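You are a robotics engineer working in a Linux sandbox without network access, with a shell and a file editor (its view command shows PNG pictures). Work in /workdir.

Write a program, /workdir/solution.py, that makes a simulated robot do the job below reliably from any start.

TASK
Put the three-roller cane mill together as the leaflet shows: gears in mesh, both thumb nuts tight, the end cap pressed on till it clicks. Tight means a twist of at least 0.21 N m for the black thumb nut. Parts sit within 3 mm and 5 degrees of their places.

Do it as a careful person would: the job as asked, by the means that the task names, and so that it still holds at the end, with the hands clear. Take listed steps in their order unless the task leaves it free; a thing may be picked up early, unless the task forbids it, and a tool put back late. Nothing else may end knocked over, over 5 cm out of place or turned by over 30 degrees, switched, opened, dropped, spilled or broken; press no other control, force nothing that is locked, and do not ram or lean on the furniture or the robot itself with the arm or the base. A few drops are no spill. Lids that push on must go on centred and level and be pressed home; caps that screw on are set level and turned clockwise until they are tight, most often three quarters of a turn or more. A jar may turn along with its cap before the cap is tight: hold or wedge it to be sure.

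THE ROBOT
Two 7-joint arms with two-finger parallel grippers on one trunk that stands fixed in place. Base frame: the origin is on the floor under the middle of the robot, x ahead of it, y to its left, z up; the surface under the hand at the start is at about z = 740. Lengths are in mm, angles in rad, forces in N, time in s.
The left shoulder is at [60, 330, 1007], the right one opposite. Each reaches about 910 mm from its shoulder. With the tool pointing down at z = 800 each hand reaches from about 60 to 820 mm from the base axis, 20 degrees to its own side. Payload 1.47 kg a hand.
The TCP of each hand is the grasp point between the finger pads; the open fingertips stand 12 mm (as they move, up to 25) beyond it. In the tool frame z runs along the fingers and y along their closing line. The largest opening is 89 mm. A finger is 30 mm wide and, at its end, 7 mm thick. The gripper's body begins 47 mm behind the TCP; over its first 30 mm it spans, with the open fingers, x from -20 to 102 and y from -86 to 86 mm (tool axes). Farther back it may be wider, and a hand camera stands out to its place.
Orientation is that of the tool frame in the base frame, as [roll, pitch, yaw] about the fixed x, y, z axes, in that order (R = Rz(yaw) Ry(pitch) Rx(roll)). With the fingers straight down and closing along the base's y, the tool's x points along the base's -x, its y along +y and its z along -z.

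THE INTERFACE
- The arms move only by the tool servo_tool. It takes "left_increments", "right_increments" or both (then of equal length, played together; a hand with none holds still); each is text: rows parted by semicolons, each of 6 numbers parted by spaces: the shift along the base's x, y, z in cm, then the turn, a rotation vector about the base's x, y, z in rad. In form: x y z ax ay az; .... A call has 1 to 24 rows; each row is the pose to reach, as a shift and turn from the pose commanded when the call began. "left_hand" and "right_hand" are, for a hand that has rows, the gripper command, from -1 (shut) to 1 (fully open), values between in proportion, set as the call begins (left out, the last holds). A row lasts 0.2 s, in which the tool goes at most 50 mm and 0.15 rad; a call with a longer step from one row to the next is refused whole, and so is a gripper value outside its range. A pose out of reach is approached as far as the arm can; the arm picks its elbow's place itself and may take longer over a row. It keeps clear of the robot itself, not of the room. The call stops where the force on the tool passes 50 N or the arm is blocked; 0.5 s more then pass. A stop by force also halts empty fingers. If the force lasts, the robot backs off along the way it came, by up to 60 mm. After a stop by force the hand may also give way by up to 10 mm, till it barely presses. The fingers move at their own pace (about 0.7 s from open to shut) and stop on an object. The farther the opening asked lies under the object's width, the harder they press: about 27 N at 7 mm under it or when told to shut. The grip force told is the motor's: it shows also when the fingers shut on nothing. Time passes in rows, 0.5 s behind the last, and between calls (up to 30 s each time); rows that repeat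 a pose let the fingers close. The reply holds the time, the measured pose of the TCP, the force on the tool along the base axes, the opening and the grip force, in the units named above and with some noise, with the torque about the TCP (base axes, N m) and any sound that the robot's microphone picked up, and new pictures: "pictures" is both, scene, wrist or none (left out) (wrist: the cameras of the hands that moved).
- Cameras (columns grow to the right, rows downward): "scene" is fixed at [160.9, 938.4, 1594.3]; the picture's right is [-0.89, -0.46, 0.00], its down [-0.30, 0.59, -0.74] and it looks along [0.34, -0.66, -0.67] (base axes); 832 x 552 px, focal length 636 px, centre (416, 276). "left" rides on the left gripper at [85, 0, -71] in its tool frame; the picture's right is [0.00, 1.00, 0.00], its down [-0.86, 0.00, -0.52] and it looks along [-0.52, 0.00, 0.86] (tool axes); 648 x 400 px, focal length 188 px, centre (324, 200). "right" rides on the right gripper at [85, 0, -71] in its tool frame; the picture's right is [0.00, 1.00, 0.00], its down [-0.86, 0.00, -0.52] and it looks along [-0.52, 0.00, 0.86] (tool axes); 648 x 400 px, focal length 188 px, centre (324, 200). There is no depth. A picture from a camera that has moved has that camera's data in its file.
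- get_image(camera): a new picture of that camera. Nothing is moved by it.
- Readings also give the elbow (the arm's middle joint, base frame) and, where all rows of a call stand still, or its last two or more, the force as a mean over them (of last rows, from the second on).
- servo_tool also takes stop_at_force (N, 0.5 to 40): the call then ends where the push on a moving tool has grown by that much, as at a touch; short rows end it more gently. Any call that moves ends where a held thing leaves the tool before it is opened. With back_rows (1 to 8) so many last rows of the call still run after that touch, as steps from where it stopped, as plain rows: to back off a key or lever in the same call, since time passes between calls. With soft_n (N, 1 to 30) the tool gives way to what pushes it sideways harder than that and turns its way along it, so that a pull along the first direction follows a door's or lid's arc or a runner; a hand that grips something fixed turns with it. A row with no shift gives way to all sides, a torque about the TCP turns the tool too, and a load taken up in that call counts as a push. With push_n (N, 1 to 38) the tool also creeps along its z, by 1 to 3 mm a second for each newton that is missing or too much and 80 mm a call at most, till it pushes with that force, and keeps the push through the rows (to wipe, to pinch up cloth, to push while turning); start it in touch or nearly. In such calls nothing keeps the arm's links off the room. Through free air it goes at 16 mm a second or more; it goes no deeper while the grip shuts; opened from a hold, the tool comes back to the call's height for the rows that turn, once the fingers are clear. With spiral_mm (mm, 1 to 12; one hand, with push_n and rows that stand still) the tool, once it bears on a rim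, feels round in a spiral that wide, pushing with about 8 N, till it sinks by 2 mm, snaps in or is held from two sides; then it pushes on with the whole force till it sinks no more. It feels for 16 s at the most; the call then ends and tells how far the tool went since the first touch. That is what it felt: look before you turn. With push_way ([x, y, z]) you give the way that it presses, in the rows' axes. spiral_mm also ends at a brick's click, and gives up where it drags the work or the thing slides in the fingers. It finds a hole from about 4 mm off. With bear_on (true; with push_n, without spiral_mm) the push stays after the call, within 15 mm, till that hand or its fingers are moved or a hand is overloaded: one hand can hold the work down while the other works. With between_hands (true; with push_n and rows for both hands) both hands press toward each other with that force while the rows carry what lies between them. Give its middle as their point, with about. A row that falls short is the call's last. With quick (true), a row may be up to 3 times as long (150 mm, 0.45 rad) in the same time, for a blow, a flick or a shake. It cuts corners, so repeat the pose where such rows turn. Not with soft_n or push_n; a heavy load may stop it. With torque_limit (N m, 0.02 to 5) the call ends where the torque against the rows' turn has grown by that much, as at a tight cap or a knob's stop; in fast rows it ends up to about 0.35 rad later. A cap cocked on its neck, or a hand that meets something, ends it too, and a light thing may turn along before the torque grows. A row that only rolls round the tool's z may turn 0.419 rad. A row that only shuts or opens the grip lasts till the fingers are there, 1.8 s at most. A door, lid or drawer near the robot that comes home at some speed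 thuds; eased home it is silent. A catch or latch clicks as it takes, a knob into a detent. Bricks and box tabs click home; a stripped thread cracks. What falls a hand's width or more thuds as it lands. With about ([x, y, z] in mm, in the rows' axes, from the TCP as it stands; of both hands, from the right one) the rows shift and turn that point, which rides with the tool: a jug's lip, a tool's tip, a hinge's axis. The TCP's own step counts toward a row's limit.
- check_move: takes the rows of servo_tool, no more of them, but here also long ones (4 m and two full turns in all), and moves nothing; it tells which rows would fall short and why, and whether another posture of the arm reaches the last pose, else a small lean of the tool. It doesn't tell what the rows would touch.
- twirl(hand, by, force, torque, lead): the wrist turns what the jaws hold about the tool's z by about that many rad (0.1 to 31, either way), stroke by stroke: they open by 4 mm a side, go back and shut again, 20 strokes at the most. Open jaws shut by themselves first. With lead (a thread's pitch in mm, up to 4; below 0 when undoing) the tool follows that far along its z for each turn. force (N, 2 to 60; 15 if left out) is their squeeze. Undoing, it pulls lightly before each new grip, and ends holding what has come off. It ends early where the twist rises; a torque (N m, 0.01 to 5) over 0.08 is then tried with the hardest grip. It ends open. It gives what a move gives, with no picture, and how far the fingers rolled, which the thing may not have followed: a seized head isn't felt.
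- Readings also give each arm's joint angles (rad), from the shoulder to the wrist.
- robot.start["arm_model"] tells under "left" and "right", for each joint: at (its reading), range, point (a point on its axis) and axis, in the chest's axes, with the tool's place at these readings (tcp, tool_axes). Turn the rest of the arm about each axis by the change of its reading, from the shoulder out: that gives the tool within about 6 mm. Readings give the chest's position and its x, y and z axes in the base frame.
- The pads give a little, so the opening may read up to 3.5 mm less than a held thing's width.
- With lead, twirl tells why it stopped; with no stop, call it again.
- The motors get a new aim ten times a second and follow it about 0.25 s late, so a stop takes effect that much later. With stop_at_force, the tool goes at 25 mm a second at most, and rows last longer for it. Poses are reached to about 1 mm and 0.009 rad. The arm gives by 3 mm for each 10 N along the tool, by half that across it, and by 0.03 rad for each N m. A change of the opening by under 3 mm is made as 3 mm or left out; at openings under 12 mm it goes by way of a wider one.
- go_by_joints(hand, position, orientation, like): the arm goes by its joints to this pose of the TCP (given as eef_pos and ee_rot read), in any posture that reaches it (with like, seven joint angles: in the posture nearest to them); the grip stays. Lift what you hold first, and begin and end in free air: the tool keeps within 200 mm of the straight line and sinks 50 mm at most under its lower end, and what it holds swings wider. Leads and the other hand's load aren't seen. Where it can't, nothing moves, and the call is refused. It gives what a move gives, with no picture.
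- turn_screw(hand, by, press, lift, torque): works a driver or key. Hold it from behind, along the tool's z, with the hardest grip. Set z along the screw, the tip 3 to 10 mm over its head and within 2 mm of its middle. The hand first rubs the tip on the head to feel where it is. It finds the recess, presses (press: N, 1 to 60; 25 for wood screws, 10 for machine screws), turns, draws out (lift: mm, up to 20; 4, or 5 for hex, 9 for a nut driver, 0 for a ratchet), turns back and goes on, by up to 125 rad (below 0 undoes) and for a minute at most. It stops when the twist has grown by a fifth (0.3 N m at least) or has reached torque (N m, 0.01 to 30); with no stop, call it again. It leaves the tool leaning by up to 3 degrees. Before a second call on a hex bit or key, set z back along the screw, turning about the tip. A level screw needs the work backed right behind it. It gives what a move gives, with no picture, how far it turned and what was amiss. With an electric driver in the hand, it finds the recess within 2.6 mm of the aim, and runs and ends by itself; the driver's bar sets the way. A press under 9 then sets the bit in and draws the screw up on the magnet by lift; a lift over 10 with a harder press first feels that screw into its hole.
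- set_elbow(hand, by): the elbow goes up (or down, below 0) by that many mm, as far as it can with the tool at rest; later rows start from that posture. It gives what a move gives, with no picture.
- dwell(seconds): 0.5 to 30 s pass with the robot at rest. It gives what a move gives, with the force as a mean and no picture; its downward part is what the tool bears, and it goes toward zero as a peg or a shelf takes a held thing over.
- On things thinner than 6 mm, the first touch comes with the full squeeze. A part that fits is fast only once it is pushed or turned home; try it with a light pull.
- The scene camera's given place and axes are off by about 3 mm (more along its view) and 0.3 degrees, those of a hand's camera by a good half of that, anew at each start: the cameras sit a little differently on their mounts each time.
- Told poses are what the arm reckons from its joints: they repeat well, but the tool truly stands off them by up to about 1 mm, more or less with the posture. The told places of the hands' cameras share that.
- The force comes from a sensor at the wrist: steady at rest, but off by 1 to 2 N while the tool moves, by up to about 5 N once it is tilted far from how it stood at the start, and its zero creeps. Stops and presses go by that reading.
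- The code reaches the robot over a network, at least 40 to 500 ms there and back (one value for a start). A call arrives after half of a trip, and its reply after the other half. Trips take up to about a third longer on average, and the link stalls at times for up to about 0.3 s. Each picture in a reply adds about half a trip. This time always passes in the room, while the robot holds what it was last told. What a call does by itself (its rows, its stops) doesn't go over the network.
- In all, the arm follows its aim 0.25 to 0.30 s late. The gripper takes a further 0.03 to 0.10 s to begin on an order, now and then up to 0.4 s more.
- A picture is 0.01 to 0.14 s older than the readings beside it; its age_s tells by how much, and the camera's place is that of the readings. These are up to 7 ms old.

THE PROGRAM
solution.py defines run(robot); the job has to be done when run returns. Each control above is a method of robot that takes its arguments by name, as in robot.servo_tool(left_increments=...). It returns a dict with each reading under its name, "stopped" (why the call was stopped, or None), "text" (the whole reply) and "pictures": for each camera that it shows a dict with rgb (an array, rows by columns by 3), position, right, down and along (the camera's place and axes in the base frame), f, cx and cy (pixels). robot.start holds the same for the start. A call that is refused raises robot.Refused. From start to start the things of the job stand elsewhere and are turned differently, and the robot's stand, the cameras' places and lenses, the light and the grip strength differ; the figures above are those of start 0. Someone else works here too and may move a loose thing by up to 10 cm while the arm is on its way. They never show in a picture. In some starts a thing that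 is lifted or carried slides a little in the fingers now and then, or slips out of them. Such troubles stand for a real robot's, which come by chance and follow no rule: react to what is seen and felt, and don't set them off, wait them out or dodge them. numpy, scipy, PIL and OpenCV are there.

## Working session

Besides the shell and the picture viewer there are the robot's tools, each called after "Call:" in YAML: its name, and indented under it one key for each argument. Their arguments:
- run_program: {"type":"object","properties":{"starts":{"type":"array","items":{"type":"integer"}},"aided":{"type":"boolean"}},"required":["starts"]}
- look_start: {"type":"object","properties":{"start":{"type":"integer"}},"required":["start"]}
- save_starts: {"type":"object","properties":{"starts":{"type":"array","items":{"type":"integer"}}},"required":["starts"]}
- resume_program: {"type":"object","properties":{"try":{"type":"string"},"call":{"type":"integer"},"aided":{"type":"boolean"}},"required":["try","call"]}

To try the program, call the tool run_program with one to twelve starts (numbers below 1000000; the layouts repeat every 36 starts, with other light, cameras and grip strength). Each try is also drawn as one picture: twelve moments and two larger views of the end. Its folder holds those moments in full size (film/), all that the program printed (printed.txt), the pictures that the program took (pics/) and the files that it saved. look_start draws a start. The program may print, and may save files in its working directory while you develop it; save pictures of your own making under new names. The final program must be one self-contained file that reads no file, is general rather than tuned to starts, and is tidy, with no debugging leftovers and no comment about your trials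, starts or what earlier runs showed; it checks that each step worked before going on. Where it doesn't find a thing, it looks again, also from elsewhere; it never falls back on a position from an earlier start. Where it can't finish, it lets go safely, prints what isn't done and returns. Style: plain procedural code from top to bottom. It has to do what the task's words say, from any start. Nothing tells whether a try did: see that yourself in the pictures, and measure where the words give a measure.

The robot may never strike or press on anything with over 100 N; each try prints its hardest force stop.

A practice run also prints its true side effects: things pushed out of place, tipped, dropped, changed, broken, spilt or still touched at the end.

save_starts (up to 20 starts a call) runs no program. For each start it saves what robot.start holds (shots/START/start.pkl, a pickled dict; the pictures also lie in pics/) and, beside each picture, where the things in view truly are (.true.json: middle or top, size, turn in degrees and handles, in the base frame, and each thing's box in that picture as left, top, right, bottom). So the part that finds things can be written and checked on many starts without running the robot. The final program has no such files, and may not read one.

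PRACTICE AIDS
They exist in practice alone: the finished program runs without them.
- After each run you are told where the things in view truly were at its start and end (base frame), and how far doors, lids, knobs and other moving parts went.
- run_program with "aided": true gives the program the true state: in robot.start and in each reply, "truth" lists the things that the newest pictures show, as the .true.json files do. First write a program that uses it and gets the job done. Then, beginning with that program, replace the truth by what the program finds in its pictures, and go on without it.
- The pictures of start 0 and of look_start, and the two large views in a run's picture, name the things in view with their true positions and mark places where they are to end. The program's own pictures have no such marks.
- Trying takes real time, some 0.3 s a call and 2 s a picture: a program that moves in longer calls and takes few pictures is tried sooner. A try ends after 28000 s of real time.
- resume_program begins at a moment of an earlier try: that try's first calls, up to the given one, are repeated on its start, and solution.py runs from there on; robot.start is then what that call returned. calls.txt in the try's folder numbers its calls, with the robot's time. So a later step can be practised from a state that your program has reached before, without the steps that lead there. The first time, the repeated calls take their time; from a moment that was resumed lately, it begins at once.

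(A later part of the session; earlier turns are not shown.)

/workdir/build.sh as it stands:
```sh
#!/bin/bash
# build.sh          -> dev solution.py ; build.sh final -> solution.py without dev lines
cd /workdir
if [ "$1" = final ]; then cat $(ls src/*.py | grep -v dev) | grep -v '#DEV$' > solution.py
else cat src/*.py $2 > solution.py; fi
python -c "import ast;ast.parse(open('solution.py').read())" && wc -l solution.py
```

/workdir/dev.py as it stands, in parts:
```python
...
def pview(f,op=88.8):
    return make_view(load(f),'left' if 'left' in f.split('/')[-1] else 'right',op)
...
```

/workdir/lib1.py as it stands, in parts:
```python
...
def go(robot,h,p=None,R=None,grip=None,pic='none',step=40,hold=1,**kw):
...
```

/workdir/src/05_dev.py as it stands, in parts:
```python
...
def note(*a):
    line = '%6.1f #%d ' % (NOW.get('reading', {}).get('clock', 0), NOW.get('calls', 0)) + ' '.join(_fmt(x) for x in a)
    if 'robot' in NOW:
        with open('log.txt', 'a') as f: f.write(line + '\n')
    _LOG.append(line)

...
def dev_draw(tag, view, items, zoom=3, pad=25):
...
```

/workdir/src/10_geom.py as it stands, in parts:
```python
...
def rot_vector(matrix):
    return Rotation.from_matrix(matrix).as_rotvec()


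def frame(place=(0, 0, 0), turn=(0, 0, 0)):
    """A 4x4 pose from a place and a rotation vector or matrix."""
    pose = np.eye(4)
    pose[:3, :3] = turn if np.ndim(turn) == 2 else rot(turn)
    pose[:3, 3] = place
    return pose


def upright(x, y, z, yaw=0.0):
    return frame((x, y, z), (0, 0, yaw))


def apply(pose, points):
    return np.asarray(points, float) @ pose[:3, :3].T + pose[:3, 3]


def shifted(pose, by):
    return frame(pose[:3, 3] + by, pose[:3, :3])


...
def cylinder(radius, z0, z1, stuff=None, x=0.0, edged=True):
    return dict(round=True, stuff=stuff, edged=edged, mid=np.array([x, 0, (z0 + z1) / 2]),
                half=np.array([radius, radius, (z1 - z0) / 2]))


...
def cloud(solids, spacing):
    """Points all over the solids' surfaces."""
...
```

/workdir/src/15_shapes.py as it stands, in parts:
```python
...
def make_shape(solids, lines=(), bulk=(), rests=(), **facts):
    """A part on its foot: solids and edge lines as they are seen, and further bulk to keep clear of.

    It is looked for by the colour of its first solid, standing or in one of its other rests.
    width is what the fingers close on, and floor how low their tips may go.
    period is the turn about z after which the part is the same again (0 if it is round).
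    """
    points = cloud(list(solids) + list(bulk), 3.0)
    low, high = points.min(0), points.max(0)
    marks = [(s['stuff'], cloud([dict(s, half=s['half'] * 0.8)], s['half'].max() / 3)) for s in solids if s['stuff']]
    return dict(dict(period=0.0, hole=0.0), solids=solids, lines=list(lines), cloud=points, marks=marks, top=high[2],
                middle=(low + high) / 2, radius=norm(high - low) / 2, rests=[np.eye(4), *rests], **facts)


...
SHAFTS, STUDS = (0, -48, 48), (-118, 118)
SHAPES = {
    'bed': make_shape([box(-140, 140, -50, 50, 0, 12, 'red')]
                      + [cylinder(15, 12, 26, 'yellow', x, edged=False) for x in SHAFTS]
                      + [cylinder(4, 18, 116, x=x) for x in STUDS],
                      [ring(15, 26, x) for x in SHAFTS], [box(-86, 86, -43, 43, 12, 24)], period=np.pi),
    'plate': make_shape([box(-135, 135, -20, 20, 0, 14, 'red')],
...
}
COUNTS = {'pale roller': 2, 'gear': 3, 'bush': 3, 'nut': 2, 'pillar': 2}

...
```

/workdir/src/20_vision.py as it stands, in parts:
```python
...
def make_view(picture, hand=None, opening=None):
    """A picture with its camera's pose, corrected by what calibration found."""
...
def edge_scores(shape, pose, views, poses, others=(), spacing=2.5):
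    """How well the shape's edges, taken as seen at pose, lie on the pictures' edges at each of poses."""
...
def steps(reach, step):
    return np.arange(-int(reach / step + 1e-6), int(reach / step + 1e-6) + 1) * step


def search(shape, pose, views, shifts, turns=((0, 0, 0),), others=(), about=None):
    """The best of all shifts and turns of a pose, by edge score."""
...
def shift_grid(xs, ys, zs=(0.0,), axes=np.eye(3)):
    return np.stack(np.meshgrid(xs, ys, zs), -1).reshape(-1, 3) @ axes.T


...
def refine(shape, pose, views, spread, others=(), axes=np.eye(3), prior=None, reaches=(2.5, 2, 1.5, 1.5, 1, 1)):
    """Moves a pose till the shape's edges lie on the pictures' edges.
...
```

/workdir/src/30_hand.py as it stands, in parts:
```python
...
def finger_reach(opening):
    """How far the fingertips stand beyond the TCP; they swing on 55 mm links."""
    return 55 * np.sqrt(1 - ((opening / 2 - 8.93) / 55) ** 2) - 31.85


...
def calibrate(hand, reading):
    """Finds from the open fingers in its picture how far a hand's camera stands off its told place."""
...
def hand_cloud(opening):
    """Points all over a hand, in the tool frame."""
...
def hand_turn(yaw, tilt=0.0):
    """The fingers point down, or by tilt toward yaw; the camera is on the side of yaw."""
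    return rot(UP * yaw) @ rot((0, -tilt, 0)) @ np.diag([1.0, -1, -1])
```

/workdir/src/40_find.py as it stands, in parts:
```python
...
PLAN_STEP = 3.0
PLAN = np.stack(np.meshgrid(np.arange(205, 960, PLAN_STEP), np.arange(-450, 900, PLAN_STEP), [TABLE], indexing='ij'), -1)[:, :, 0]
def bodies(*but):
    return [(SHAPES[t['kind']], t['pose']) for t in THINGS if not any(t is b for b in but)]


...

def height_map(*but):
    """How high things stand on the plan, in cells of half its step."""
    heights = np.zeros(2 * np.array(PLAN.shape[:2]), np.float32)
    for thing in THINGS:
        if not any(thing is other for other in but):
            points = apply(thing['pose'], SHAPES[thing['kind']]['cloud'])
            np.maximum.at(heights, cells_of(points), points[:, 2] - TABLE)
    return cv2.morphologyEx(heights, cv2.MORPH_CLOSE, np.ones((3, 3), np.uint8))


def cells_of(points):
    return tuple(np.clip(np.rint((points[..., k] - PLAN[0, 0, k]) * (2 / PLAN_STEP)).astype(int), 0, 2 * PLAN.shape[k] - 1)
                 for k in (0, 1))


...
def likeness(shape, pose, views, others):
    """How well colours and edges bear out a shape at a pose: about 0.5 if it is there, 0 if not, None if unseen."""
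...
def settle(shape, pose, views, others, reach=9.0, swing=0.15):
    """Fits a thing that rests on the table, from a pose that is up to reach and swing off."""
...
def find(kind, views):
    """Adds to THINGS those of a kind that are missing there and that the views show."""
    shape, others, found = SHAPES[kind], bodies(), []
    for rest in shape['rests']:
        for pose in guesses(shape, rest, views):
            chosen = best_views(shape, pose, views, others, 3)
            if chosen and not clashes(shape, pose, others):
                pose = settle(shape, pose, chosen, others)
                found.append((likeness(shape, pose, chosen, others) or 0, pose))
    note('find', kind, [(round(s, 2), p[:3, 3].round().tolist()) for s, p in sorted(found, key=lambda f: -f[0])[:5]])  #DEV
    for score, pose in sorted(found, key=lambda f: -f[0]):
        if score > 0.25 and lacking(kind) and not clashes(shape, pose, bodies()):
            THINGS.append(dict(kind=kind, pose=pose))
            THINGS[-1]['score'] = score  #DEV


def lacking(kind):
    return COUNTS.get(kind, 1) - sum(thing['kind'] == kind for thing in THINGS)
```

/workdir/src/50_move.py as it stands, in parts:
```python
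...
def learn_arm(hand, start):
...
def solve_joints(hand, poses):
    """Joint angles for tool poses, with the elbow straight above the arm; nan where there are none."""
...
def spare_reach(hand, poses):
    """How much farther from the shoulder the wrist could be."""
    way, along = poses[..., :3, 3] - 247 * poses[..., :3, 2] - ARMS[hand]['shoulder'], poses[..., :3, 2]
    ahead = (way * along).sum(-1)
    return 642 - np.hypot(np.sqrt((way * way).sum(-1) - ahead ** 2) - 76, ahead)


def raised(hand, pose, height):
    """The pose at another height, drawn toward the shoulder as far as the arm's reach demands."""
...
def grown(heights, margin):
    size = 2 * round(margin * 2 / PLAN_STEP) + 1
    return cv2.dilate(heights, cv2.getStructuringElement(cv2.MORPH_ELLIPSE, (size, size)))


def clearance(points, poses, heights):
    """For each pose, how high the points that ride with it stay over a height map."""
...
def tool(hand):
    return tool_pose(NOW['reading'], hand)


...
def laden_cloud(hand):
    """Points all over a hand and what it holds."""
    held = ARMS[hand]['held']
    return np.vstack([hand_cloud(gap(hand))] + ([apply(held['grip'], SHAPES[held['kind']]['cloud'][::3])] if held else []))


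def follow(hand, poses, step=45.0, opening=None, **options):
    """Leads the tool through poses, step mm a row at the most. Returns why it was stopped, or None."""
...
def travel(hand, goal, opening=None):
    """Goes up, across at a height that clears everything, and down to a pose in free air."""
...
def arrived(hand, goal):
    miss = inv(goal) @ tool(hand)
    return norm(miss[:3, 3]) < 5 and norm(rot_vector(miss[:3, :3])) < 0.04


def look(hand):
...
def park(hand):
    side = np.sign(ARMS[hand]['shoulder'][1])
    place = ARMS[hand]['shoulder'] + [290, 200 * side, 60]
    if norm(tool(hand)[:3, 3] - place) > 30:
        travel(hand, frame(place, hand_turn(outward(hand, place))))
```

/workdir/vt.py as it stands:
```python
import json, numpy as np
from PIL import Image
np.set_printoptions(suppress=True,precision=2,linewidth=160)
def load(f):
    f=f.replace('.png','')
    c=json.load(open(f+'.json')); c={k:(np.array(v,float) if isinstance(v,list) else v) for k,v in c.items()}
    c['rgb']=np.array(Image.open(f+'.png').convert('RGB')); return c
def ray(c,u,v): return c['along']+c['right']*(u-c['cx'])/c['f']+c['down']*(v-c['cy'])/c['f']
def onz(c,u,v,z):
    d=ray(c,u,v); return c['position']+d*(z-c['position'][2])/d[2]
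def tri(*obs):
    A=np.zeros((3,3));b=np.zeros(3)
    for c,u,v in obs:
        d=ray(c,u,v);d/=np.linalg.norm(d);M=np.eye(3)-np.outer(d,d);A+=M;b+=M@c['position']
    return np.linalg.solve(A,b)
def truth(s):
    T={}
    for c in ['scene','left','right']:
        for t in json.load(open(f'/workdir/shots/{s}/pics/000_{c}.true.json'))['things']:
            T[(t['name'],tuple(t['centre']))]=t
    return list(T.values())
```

```bash
cd /workdir && python - <<'EOF'
s=open('src/15_shapes.py').read()
import re
s=re.sub(r",?\s*width=[\d.]+, floor=[\d.]+","",s)
s=s.replace("    width is what the fingers close on, and floor how low their tips may go.\n","")
s=s.replace('''COUNTS = {''','''LEAST_LIKENESS = {'bed': 0.45, 'plate': 0.55, 'leaflet': 0.4, 'rack': 0.45, 'dark roller': 0.35, 'pale roller': 0.35,
                  'block': 0.3, 'crank': 0.42, 'gear': 0.26, 'bush': 0.5, 'nut': 0.5, 'cap': 0.5, 'pillar': 0.38}
COUNTS = {''')
s+='''
# The leaflet's steps: each part's kind, and where along the bed it goes.
STEPS = [('dark roller', 0), ('pale roller', -48), ('pale roller', 48), *(('pillar', x) for x in STUDS), ('plate', 0),
         *(('bush', x) for x in SHAFTS), *(('nut', x) for x in STUDS), *(('gear', x) for x in SHAFTS),
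         ('crank', 0), ('cap', 0)]
SEAT_HEIGHTS = {'dark roller': 12, 'pale roller': 12, 'pillar': 18, 'plate': 92, 'bush': 94, 'nut': 106,
                'gear': 116, 'crank': 128, 'cap': 144}
'''
open('src/15_shapes.py','w').write(s)
s=open('src/40_find.py').read()
s=s.replace("if score > 0.25 and lacking","if score > LEAST_LIKENESS[kind] and lacking")
s=s.replace("    return COUNTS.get(kind, 1) - sum(thing['kind'] == kind for thing in THINGS)","    known = THINGS + [arm['held'] for arm in ARMS.values() if arm.get('held')]\n    return COUNTS.get(kind, 1) - sum(thing['kind'] == kind for thing in known)")
s=s.replace('''def height_map(*but):''','''def height_map(*but):''')
open('src/40_find.py','w').write(s)
EOF
cat > src/60_plan.py <<'EOF'


# ---------------------------------------------------------------- choosing how to hold and where to put

def make_hold(width, floor, tilt=0.0, yaw=0.0, x=0.0, cost=0.0, seats=True):
    """A way to hold a part: by its width at x, the fingertips down to floor. grip is its pose in the tool frame."""
    tip, turn = finger_reach(width) + 1, hand_turn(yaw, tilt)
    pinch = turn @ [np.clip(-16 * tilt, -8, 8), 0, tip - 9]
    height = floor + (tip - 4) * np.cos(tilt) + 11 * abs(np.sin(tilt)) + 4
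    return dict(grip=inv(frame((x - pinch[0], -pinch[1], height), turn)), width=width, seats=seats,
                cost=cost + 4 * abs(tilt))


def side_hold(width, height, depth, tilt):
    """A hold about a round part's waist, from which it can be stood up if it lies."""
    turn = hand_turn(0, tilt)
    return dict(grip=inv(frame(UP * height - depth * turn[:, 2], turn)), width=width, seats=False, cost=4 + abs(tilt))


TILTS = (0.0, 0.25, 0.5, 0.7)
ROLLER_HOLDS = ([make_hold(16, 79, tilt) for tilt in TILTS]
                + [side_hold(45.6, 52, 7, tilt) for tilt in (-0.8, -0.95, 1.15)])
HOLDS = {
    'dark roller': ROLLER_HOLDS,
    'pale roller': ROLLER_HOLDS,
    'pillar': [make_hold(24, 52, tilt) for tilt in TILTS],
    'plate': [make_hold(40, 2, tilt, 0, x, abs(x) / 20, not tilt) for tilt in TILTS for x in (0, -30, 30)],
    'bush': [make_hold(32, 13.5)] + [make_hold(32, 8, tilt, seats=False) for tilt in TILTS[1:]],
    'nut': [make_hold(32, 3, tilt, seats=not tilt) for tilt in TILTS],
    'gear': [make_hold(54.8, 1.5, tilt, k * np.pi / 6, seats=not tilt) for tilt in TILTS for k in range(3)],
    'crank': [make_hold(30, 3, tilt, yaw, seats=not tilt) for tilt in TILTS for yaw in (0, np.pi)]
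    + [make_hold(22, 25, tilt, k * np.pi / 4, 120, 2, False) for tilt in TILTS for k in range(8)],
    'cap': [make_hold(22, 3, tilt, seats=not tilt) for tilt in TILTS],
}
SPARE_OPENING = 14


def alike(pose, period):
    """A part's pose, and those turned about its axis that are as good."""
    return [pose @ frame(turn=UP * a) for a in np.arange(0, 2 * np.pi - 0.01, period or np.pi / 12)]


def rate(hand, poses, points, heights, lift):
    """The cost of each tool pose, from its room among the heights and the arm's ease; inf if it can't be."""
    poses, costs = np.array(poses), np.full(len(poses), np.inf)
    above = poses.copy()
    above[:, 2, 3] += lift
    fit = np.flatnonzero((spare_reach(hand, poses) > 0) & (spare_reach(hand, above) > 0))
    if len(fit):
        joints = solve_joints(hand, poses[fit])
        fit, joints = (a[np.abs(joints[:, 6]) < 2.75] for a in (fit, joints))
    if len(fit):
        room = sum(clearance(points, poses[fit], grown(heights, margin)) > 0.3 for margin in (1.5, 4.5, 9, 15))
        roll, now = joints[:, 6], NOW['reading'][hand + '_joint angles'][6]
        costs[fit] = (np.array([np.inf, 9, 3, 1, 0])[room] + 0.2 * np.abs(roll - now) + np.maximum(0, np.abs(roll) - 2)
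                      + 0.7 * np.abs(joints[:, 4]) + 3 * np.maximum(0, joints[:, 3] - 2.7)
                      + np.maximum(0, 1 - spare_reach(hand, above[fit]) / 12))
    return costs


def best_of(hand, hold, poses, heights, lift, points=np.zeros((0, 3))):
    """The cheapest of a part's poses for a hand with that hold: its cost and the pose."""
    points = np.vstack([hand_cloud(hold['width'] + SPARE_OPENING), points])
    costs = rate(hand, [pose @ inv(hold['grip']) for pose in poses], points, heights, lift)
    return costs.min(), poses[costs.argmin()]


def best_pick(hand, hold, thing):
    return best_of(hand, hold, alike(thing['pose'], SHAPES[thing['kind']]['period']), height_map(thing), 50)


def best_seat(hand, hold, seats, heights):
    if not hold['seats']:
        return np.inf, None
    heights = heights.copy()
    own = apply(seats[0], cloud([cylinder(hold['width'] / 2, 0, 0)], 1.0))
    heights[cells_of(own)] = 0
    return best_of(hand, hold, seats, heights, mate_height(seats[0]) + 15 - seats[0][2, 3])


def mate_height(seat):
    """The height of what stands on the bed at a seat."""
    return TABLE + grown(height_map(*loose()), 9)[cells_of(seat[:3, 3])]


def loose():
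    return [thing for thing in THINGS if thing['kind'] != 'bed' and 'seat' not in thing]


def the_bed():
    return next(thing for thing in THINGS if thing['kind'] == 'bed')


def builder():
    """The hand nearest to the mill."""
    return min(HANDS, key=lambda hand: norm(ARMS[hand]['shoulder'] - the_bed()['pose'][:3, 3]))


def best_spot(hand, hold, kind, heights):
    """A clear place on the table where this hand can stand a part, for the builder to take it from above."""
    room = cv2.distanceTransform((heights[::2, ::2] == 0).astype(np.uint8), cv2.DIST_L2, 5) * PLAN_STEP
    near, far = (norm((PLAN - ARMS[h]['shoulder'])[..., :2], axis=2) for h in (builder(), hand))
    worth = np.minimum(room, 90) - np.maximum(0, near - 600) - np.maximum(0, 350 - near) - np.maximum(0, far - 600) / 4
    worth[(PLAN[..., 0] < 350) | (PLAN[..., 1] > 650) | (near > 660) | (room < 40)] = -np.inf
    points = apply(hold['grip'], SHAPES[kind]['cloud'][::3] + 2 * UP)
    best = np.inf, None
    for _ in range(12):
        cell = np.unravel_index(worth.argmax(), worth.shape)
        if best[0] < 3 or worth[cell] == -np.inf:
            break
        best = min(best, best_of(hand, hold, alike(frame(PLAN[cell]), 0), heights, 50, points), key=lambda b: b[0])
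        worth[norm(PLAN - PLAN[cell], axis=2) < 55] = -np.inf
    return best


def choose_hold(thing, seats, hands=HANDS):
    """The hand and hold that best get a thing to its seat, or else to a spot on the way: cost, hand, hold."""
    best, heights = (np.inf, None, None), height_map(thing)
    for hold in sorted(HOLDS[thing['kind']], key=lambda h: h['cost']):
        for hand in hands:
            cost = hold['cost'] + (hand != builder()) + hold.get('failed', 0)
            if cost < best[0]:
                cost += best_pick(hand, hold, thing)[0]
            if cost < best[0]:
                onward = best_seat(hand, hold, seats, heights)[0]
                if onward > 8 and cost + 8 < best[0]:
                    onward = min(onward, 8 + best_spot(hand, hold, thing['kind'], heights)[0])
                best = min(best, (cost + onward, hand, hold), key=lambda b: b[0])
    return best
EOF
cat > src/70_look.py <<'EOF'


# ---------------------------------------------------------------- keeping track of things

def survey(views=()):
    """Looks over the whole table from above for all that isn't known."""
    views = list(views)
    for hand, spots in (('right', [(570, -130)]), ('left', [(540, 110), (600, 400), (520, 650)])):
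        if hand == 'right' and not views:
            park('left')
        for x, y in spots:
            travel(hand, frame((x, y, 1060), hand_turn(0, 0.25)))
            views.append(look(hand))
        park(hand)
        views.append(look(hand))
    for kind in SHAPES:
        if lacking(kind):
            find(kind, views)


def mill_shape():
    """The bed with the parts that are fitted to it, as one shape."""
    solids, lines = list(SHAPES['bed']['solids']), list(SHAPES['bed']['lines'])
    for thing in THINGS:
        if 'seat' in thing:
            shape = SHAPES[thing['kind']]
            solids += [dict(solid, mid=apply(thing['seat'], solid['mid'])) for solid in shape['solids']]
            lines += [apply(thing['seat'], line) for line in shape['lines']]
    return dict(SHAPES['bed'], solids=solids, lines=lines, radius=200)


def move_mill(pose):
    the_bed()['pose'] = pose
    for thing in THINGS:
        if 'seat' in thing:
            thing['pose'] = pose @ thing['seat']


def fit_mill(views):
    """Measures where the mill stands."""
    shape, others = mill_shape(), [(SHAPES[thing['kind']], thing['pose']) for thing in loose()]
    before = the_bed()['pose']
    pose = shifted(before, UP * (TABLE - before[2, 3]))
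    pose, _ = search(shape, pose, views, shift_grid(steps(4.5, 1.5), steps(4.5, 1.5)), np.outer(steps(0.016, 0.008), UP), others)
    pose, share = refine(shape, pose, views, [3, 3, 1, 0, 0, 0.02], others)
    note('mill', pose, 'moved', (pose - before)[:3, 3], 'share', share, 'edges', edge_scores(shape, pose, views, [pose], others))  #DEV
    [dev_draw('mill', view, [(shape, pose)]) for view in views[-1:]]  #DEV
    move_mill(pose)


def fit_held(hand, views):
    """Measures how a part sits in the fingers."""
    held = ARMS[hand]['held']
    shape = SHAPES[held['kind']]
    if abs(gap(hand) - held['width']) > 4:
        raise RuntimeError('the %s slipped out of the fingers' % held['kind'])
    riding = []
    for view in views:
        pose = inv(view['tool']) @ view['pose']
        riding.append(dict(view, pose=pose, back=inv(pose), eye=pose[:3, 3], hand=[(view['hand'][0][0], np.eye(4))]))
    spread = [1.5, 0.3, 0.6, 0.002, 0.02 if shape['top'] > 50 else 0.004, 0.03 * (held['kind'] == 'gear')]
    grip, share = refine(shape, held['grip'], riding, spread)
    note('held', held['kind'], 'change', (grip - held['grip'])[:3, 3], np.degrees(rot_vector(grip[:3, :3] @ held['grip'][:3, :3].T)), 'share', share, 'edges', edge_scores(shape, grip, riding, [grip]))  #DEV
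    dev_draw('held', riding[-1], [(shape, grip)])  #DEV
    held['grip'] = grip


def look_from_above(hand, turn, target, height, opening=None):
    """A picture with the camera over a target, about height above it."""
    pose = frame(target + UP * height - turn @ ARMS[hand]['mount'][:3, 3], turn)
    points, heights = laden_cloud(hand), grown(height_map(), 15)
    if opening is not None:
        points = np.vstack([points, hand_cloud(opening)])
    poses = [raised(hand, pose, pose[2, 3] + up) for up in range(0, 300, 15)]
    fit = (clearance(points, poses, heights) > 15) & ~np.isnan(solve_joints(hand, poses)[:, 0])
    if not fit.any():
        raise RuntimeError('the %s hand gets no view' % hand)
    travel(hand, poses[fit.argmax()], opening)
    return look(hand)
EOF
cat > src/80_job.py <<'EOF'


# ---------------------------------------------------------------- handling parts

def seats_for(kind, x):
    """The poses in which a part is in its place on the bed."""
    bed = the_bed()['pose']
    yaw = np.pi / 12 if kind == 'gear' and x else 0.0
    return alike(bed @ upright(x, 0, SEAT_HEIGHTS[kind], yaw), min(np.pi, SHAPES[kind]['period']))


def nearest(poses, pose):
    return max(poses, key=lambda other: np.trace(other[:3, :3].T @ pose[:3, :3]))


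def pick(hand, thing, seats):
    """Looks closely at a thing and takes it up."""
    shape = SHAPES[thing['kind']]
    _, _, hold = choose_hold(thing, seats, [hand])
    grasp = best_pick(hand, hold, thing)[1] @ inv(hold['grip'])
    top = apply(thing['pose'], shape['cloud'])[:, 2].max()
    target = apply(thing['pose'], shape['middle'])
    views = [look_from_above(hand, grasp[:3, :3], target, top - target[2] + 140, hold['width'] + SPARE_OPENING)]
    before = thing['pose']  #DEV
    thing['pose'] = settle(shape, thing['pose'], views, bodies(thing))
    note('view A', thing['kind'], thing['pose'], (thing['pose'] - before)[:3, 3], likeness(shape, thing['pose'], views, bodies(thing)))  #DEV
    _, _, hold = choose_hold(thing, seats, [hand])
    thing['pose'] = best_pick(hand, hold, thing)[1]
    grasp = thing['pose'] @ inv(hold['grip'])
    rise = min(50, top + 12 - apply(grasp, hand_cloud(hold['width']))[:, 2].min())
    move_in(hand, shifted(grasp, UP * rise), hold['width'] + SPARE_OPENING, thing)
    views.append(look(hand))
    before = thing['pose']  #DEV
    thing['pose'] = settle(shape, thing['pose'], views, bodies(thing), reach=0, swing=0)
    note('view B', thing['kind'], thing['pose'], (thing['pose'] - before)[:3, 3], likeness(shape, thing['pose'], views, bodies(thing)))  #DEV
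    [dev_draw('pick', view, [(shape, thing['pose'])]) for view in views]  #DEV
    thing['pose'] = nearest(alike(thing['pose'], shape['period']), grasp @ hold['grip'])
    grasp = thing['pose'] @ inv(hold['grip'])
    if follow(hand, [shifted(grasp, UP * rise)] + [grasp], 4, stop_at_force=6):
        raise RuntimeError('the fingers met something beside the %s' % thing['kind'])
    follow(hand, [grasp] * 2, opening=hold['width'] - 9)
    grip = inv(tool(hand)) @ thing['pose']
    grip[1, 3] = hold['grip'][1, 3]
    if abs(gap(hand) - hold['width']) > 4:
        raise RuntimeError('the fingers missed the %s' % thing['kind'])
    THINGS[:] = [other for other in THINGS if other is not thing]
    ARMS[hand]['held'] = dict(hold, kind=thing['kind'], grip=grip)
    follow(hand, [shifted(tool(hand), UP * 12)], 6)


def move_in(hand, goal, opening=None, *but):
    """Goes to a pose close to things: straight if that is clear, else over them."""
    points, start = laden_cloud(hand), tool(hand)
    shift, turn = (goal - start)[:3, 3], rot_vector(goal[:3, :3] @ start[:3, :3].T)
    if norm(turn) < 0.6 and norm(shift) < 200 and (opening is None or abs(opening - gap(hand)) < 4):
        for via in (frame(start[:3, 3] + shift * [1, 1, 0.5], goal[:3, :3]), frame(start[:3, 3] + shift * [1, 1, 0], goal[:3, :3])):
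            path = [frame(start[:3, 3] + (via - start)[:3, 3] * k, rot(turn * k) @ start[:3, :3]) for k in np.linspace(0, 1, 12)]
            if clearance(points, path, grown(height_map(), 8)).min() > 5 and spare_reach(hand, via) > 0:
                if follow(hand, [via, via, goal, goal], 30) or not arrived(hand, goal):
                    raise RuntimeError('the %s arm was stopped on its way' % hand)
                return
    travel(hand, goal, opening)


def let_go(hand, **facts):
    """Opens the fingers and draws them up. Returns the thing that was held."""
    held = ARMS[hand]['held']
    thing = dict(kind=held['kind'], pose=tool(hand) @ held['grip'], **facts)
    follow(hand, [tool(hand)] * 2, opening=held['width'] + SPARE_OPENING)
    ARMS[hand]['held'] = None
    THINGS.append(thing)
    follow(hand, [raised(hand, tool(hand), tool(hand)[2, 3] + 50)], 20)
    return thing


def set_down(hand):
    """Stands the held part on a clear spot of the table."""
    held = ARMS[hand]['held']
    _, spot = best_spot(hand, held, held['kind'], height_map())
    if spot is None:
        raise RuntimeError('there is no room to stand the %s' % held['kind'])
    travel(hand, shifted(spot @ inv(held['grip']), UP * 40))
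    fit_held(hand, [look(hand)])
    goal = spot @ inv(held['grip'])
    follow(hand, [shifted(goal, UP * 6)], 20)
    follow(hand, [shifted(goal, -UP * 3)], 1.0, stop_at_force=3)
    let_go(hand)


def aim(hand, x):
    """Brings the held part over its seat, measuring both. Returns the seat."""
    held = ARMS[hand]['held']
    kind = held['kind']
    _, seat = best_seat(hand, held, seats_for(kind, x), height_map())
    turn, mate = (seat @ inv(held['grip']))[:3, :3], mate_height(seat)
    views = []
    for aside in (70, -70) if kind == 'plate' else (0,):
        views.append(look_from_above(hand, turn, np.r_[seat[:2, 3], mate] + aside * turn[:, 1], 100))
    fit_mill(views)
    fit_held(hand, views)
    seat = nearest(seats_for(kind, x), seat)
    move_in(hand, shifted(seat @ inv(held['grip']), UP * (mate + 15 - seat[2, 3])))
    views.append(look(hand))
    fit_mill(views)
    fit_held(hand, views)
    return nearest(seats_for(kind, x), seat)


def push_in(hand, seat):
    held = ARMS[hand]['held']
    goal = seat @ inv(held['grip'])
    mate = mate_height(seat)
    follow(hand, [shifted(goal, UP * (mate + 5 - seat[2, 3]))], 5)
    for _ in range(3):
        stopped = follow(hand, [shifted(goal, -UP * 3)], 2.0, stop_at_force=5)
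        left = tool(hand)[2, 3] - goal[2, 3]
        note('PUSH', held['kind'], 'left', left, 'side', (tool(hand) - goal)[:2, 3])  #DEV
        if left < 2.5:
            return True
        follow(hand, [tool(hand)] * 4, push_n=10, spiral_mm=4, push_way=[0, 0, -1])
        note('SPIRAL', 'left', tool(hand)[2, 3] - goal[2, 3], 'side', (tool(hand) - goal)[:2, 3])  #DEV
        goal[:2, 3] = tool(hand)[:2, 3]
    return False


def do_step(kind, x):
    for _ in range(3):
        seats = seats_for(kind, x)
        plans = [(*choose_hold(thing, seats), thing) for thing in loose() if thing['kind'] == kind]
        cost, hand, hold, thing = min(plans, key=lambda plan: plan[0])
        note('STEP', kind, x, 'cost', cost, hand, hold['cost'], thing['pose'])  #DEV
        park(HANDS[hand == 'left'])
        pick(hand, thing, seats)
        if best_seat(hand, ARMS[hand]['held'], seats, height_map())[0] < np.inf:
            break
        set_down(hand)
    seat = aim(hand, x)
    if not push_in(hand, seat):
        raise RuntimeError('stuck')
    let_go(hand, seat=inv(the_bed()['pose']) @ seat)
    move_mill(the_bed()['pose'])
    dev_draw('done', look(hand), [(mill_shape(), the_bed()['pose'])])  #DEV


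def run(robot):
    NOW.update(robot=robot, reading=robot.start)
    for hand in HANDS:
        learn_arm(hand, robot.start)
        calibrate(hand, robot.start)
    survey([make_view(robot.start['pictures'][hand], hand, gap(hand)) for hand in HANDS])
    for kind, x in STEPS[:9]:
        do_step(kind, x)
EOF
./build.sh && cat > t.py <<'EOF'
from dev import *
st=pickle.load(open('shots/0/start.pkl','rb')); NOW['reading']=st
for h in HANDS: learn_arm(h,st); calibrate(h,st)
V=[pview(f) for f in sorted(glob.glob(f'runs/005_start0/pics/*t.png'))]
for k in SHAPES: find(k,V)
for kind,x in STEPS:
    t=time.time(); seats=seats_for(kind,x)
    plans=[(*choose_hold(thing, seats), thing) for thing in loose() if thing['kind'] == kind]
    cost,hand,hold,thing=min(plans,key=lambda p:p[0])
    print(kind,x,'%.1f'%cost,hand,hold['cost'],thing['pose'][:3,3],mate_height(seats[0])-TABLE,'%.1fs'%(time.time()-t))
    thing['seat']=inv(the_bed()['pose'])@seats[0]; move_mill(the_bed()['pose'])
EOF
python t.py
```

```text
1204 solution.py
dark roller 0 0.3 left 0.0 [521.01 473.81 739.77] 27.137817 0.1s
pale roller -48 0.4 left 0.0 [439.76 569.69 739.9 ] 27.137817 0.2s
pale roller 48 1.8 left 1.0 [763.28 265.2  740.01] 27.137817 0.1s
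pillar -118 0.4 left 0.0 [672.85 662.76 739.78] 117.13782 0.2s
pillar 118 0.6 left 0.0 [519.2  195.29 740.29] 117.13782 0.1s
plate 0 0.6 left 0.0 [401.28 359.78 738.59] 153.13782 0.1s
bush 0 0.3 left 0.0 [537.94 400.8  739.68] 153.13782 0.3s
bush -48 0.7 left 0.0 [593.43 578.63 739.74] 132.13782 0.2s
bush 48 0.7 left 0.0 [734.87 488.39 740.  ] 132.13782 0.1s
nut -118 0.3 left 0.0 [ 573.2  -126.14  740.1 ] 117.13782 0.2s
nut 118 0.6 left 0.0 [486.56 138.92 739.71] 117.13782 0.1s
gear 0 0.4 left 0.0 [463.55 -23.54 740.08] 153.13782 2.0s
gear -48 9.4 right 0.0 [ 726.58 -234.69  740.26] 132.13782 1.7s
gear 48 9.7 right 0.0 [721.68 -81.75 740.25] 132.13782 0.9s
crank 0 0.7 left 0.0 [419.88  44.37 741.83] 153.13782 0.2s
cap 0 0.3 left 0.0 [571.29 -31.08 740.5 ] 153.13782 0.1s
```

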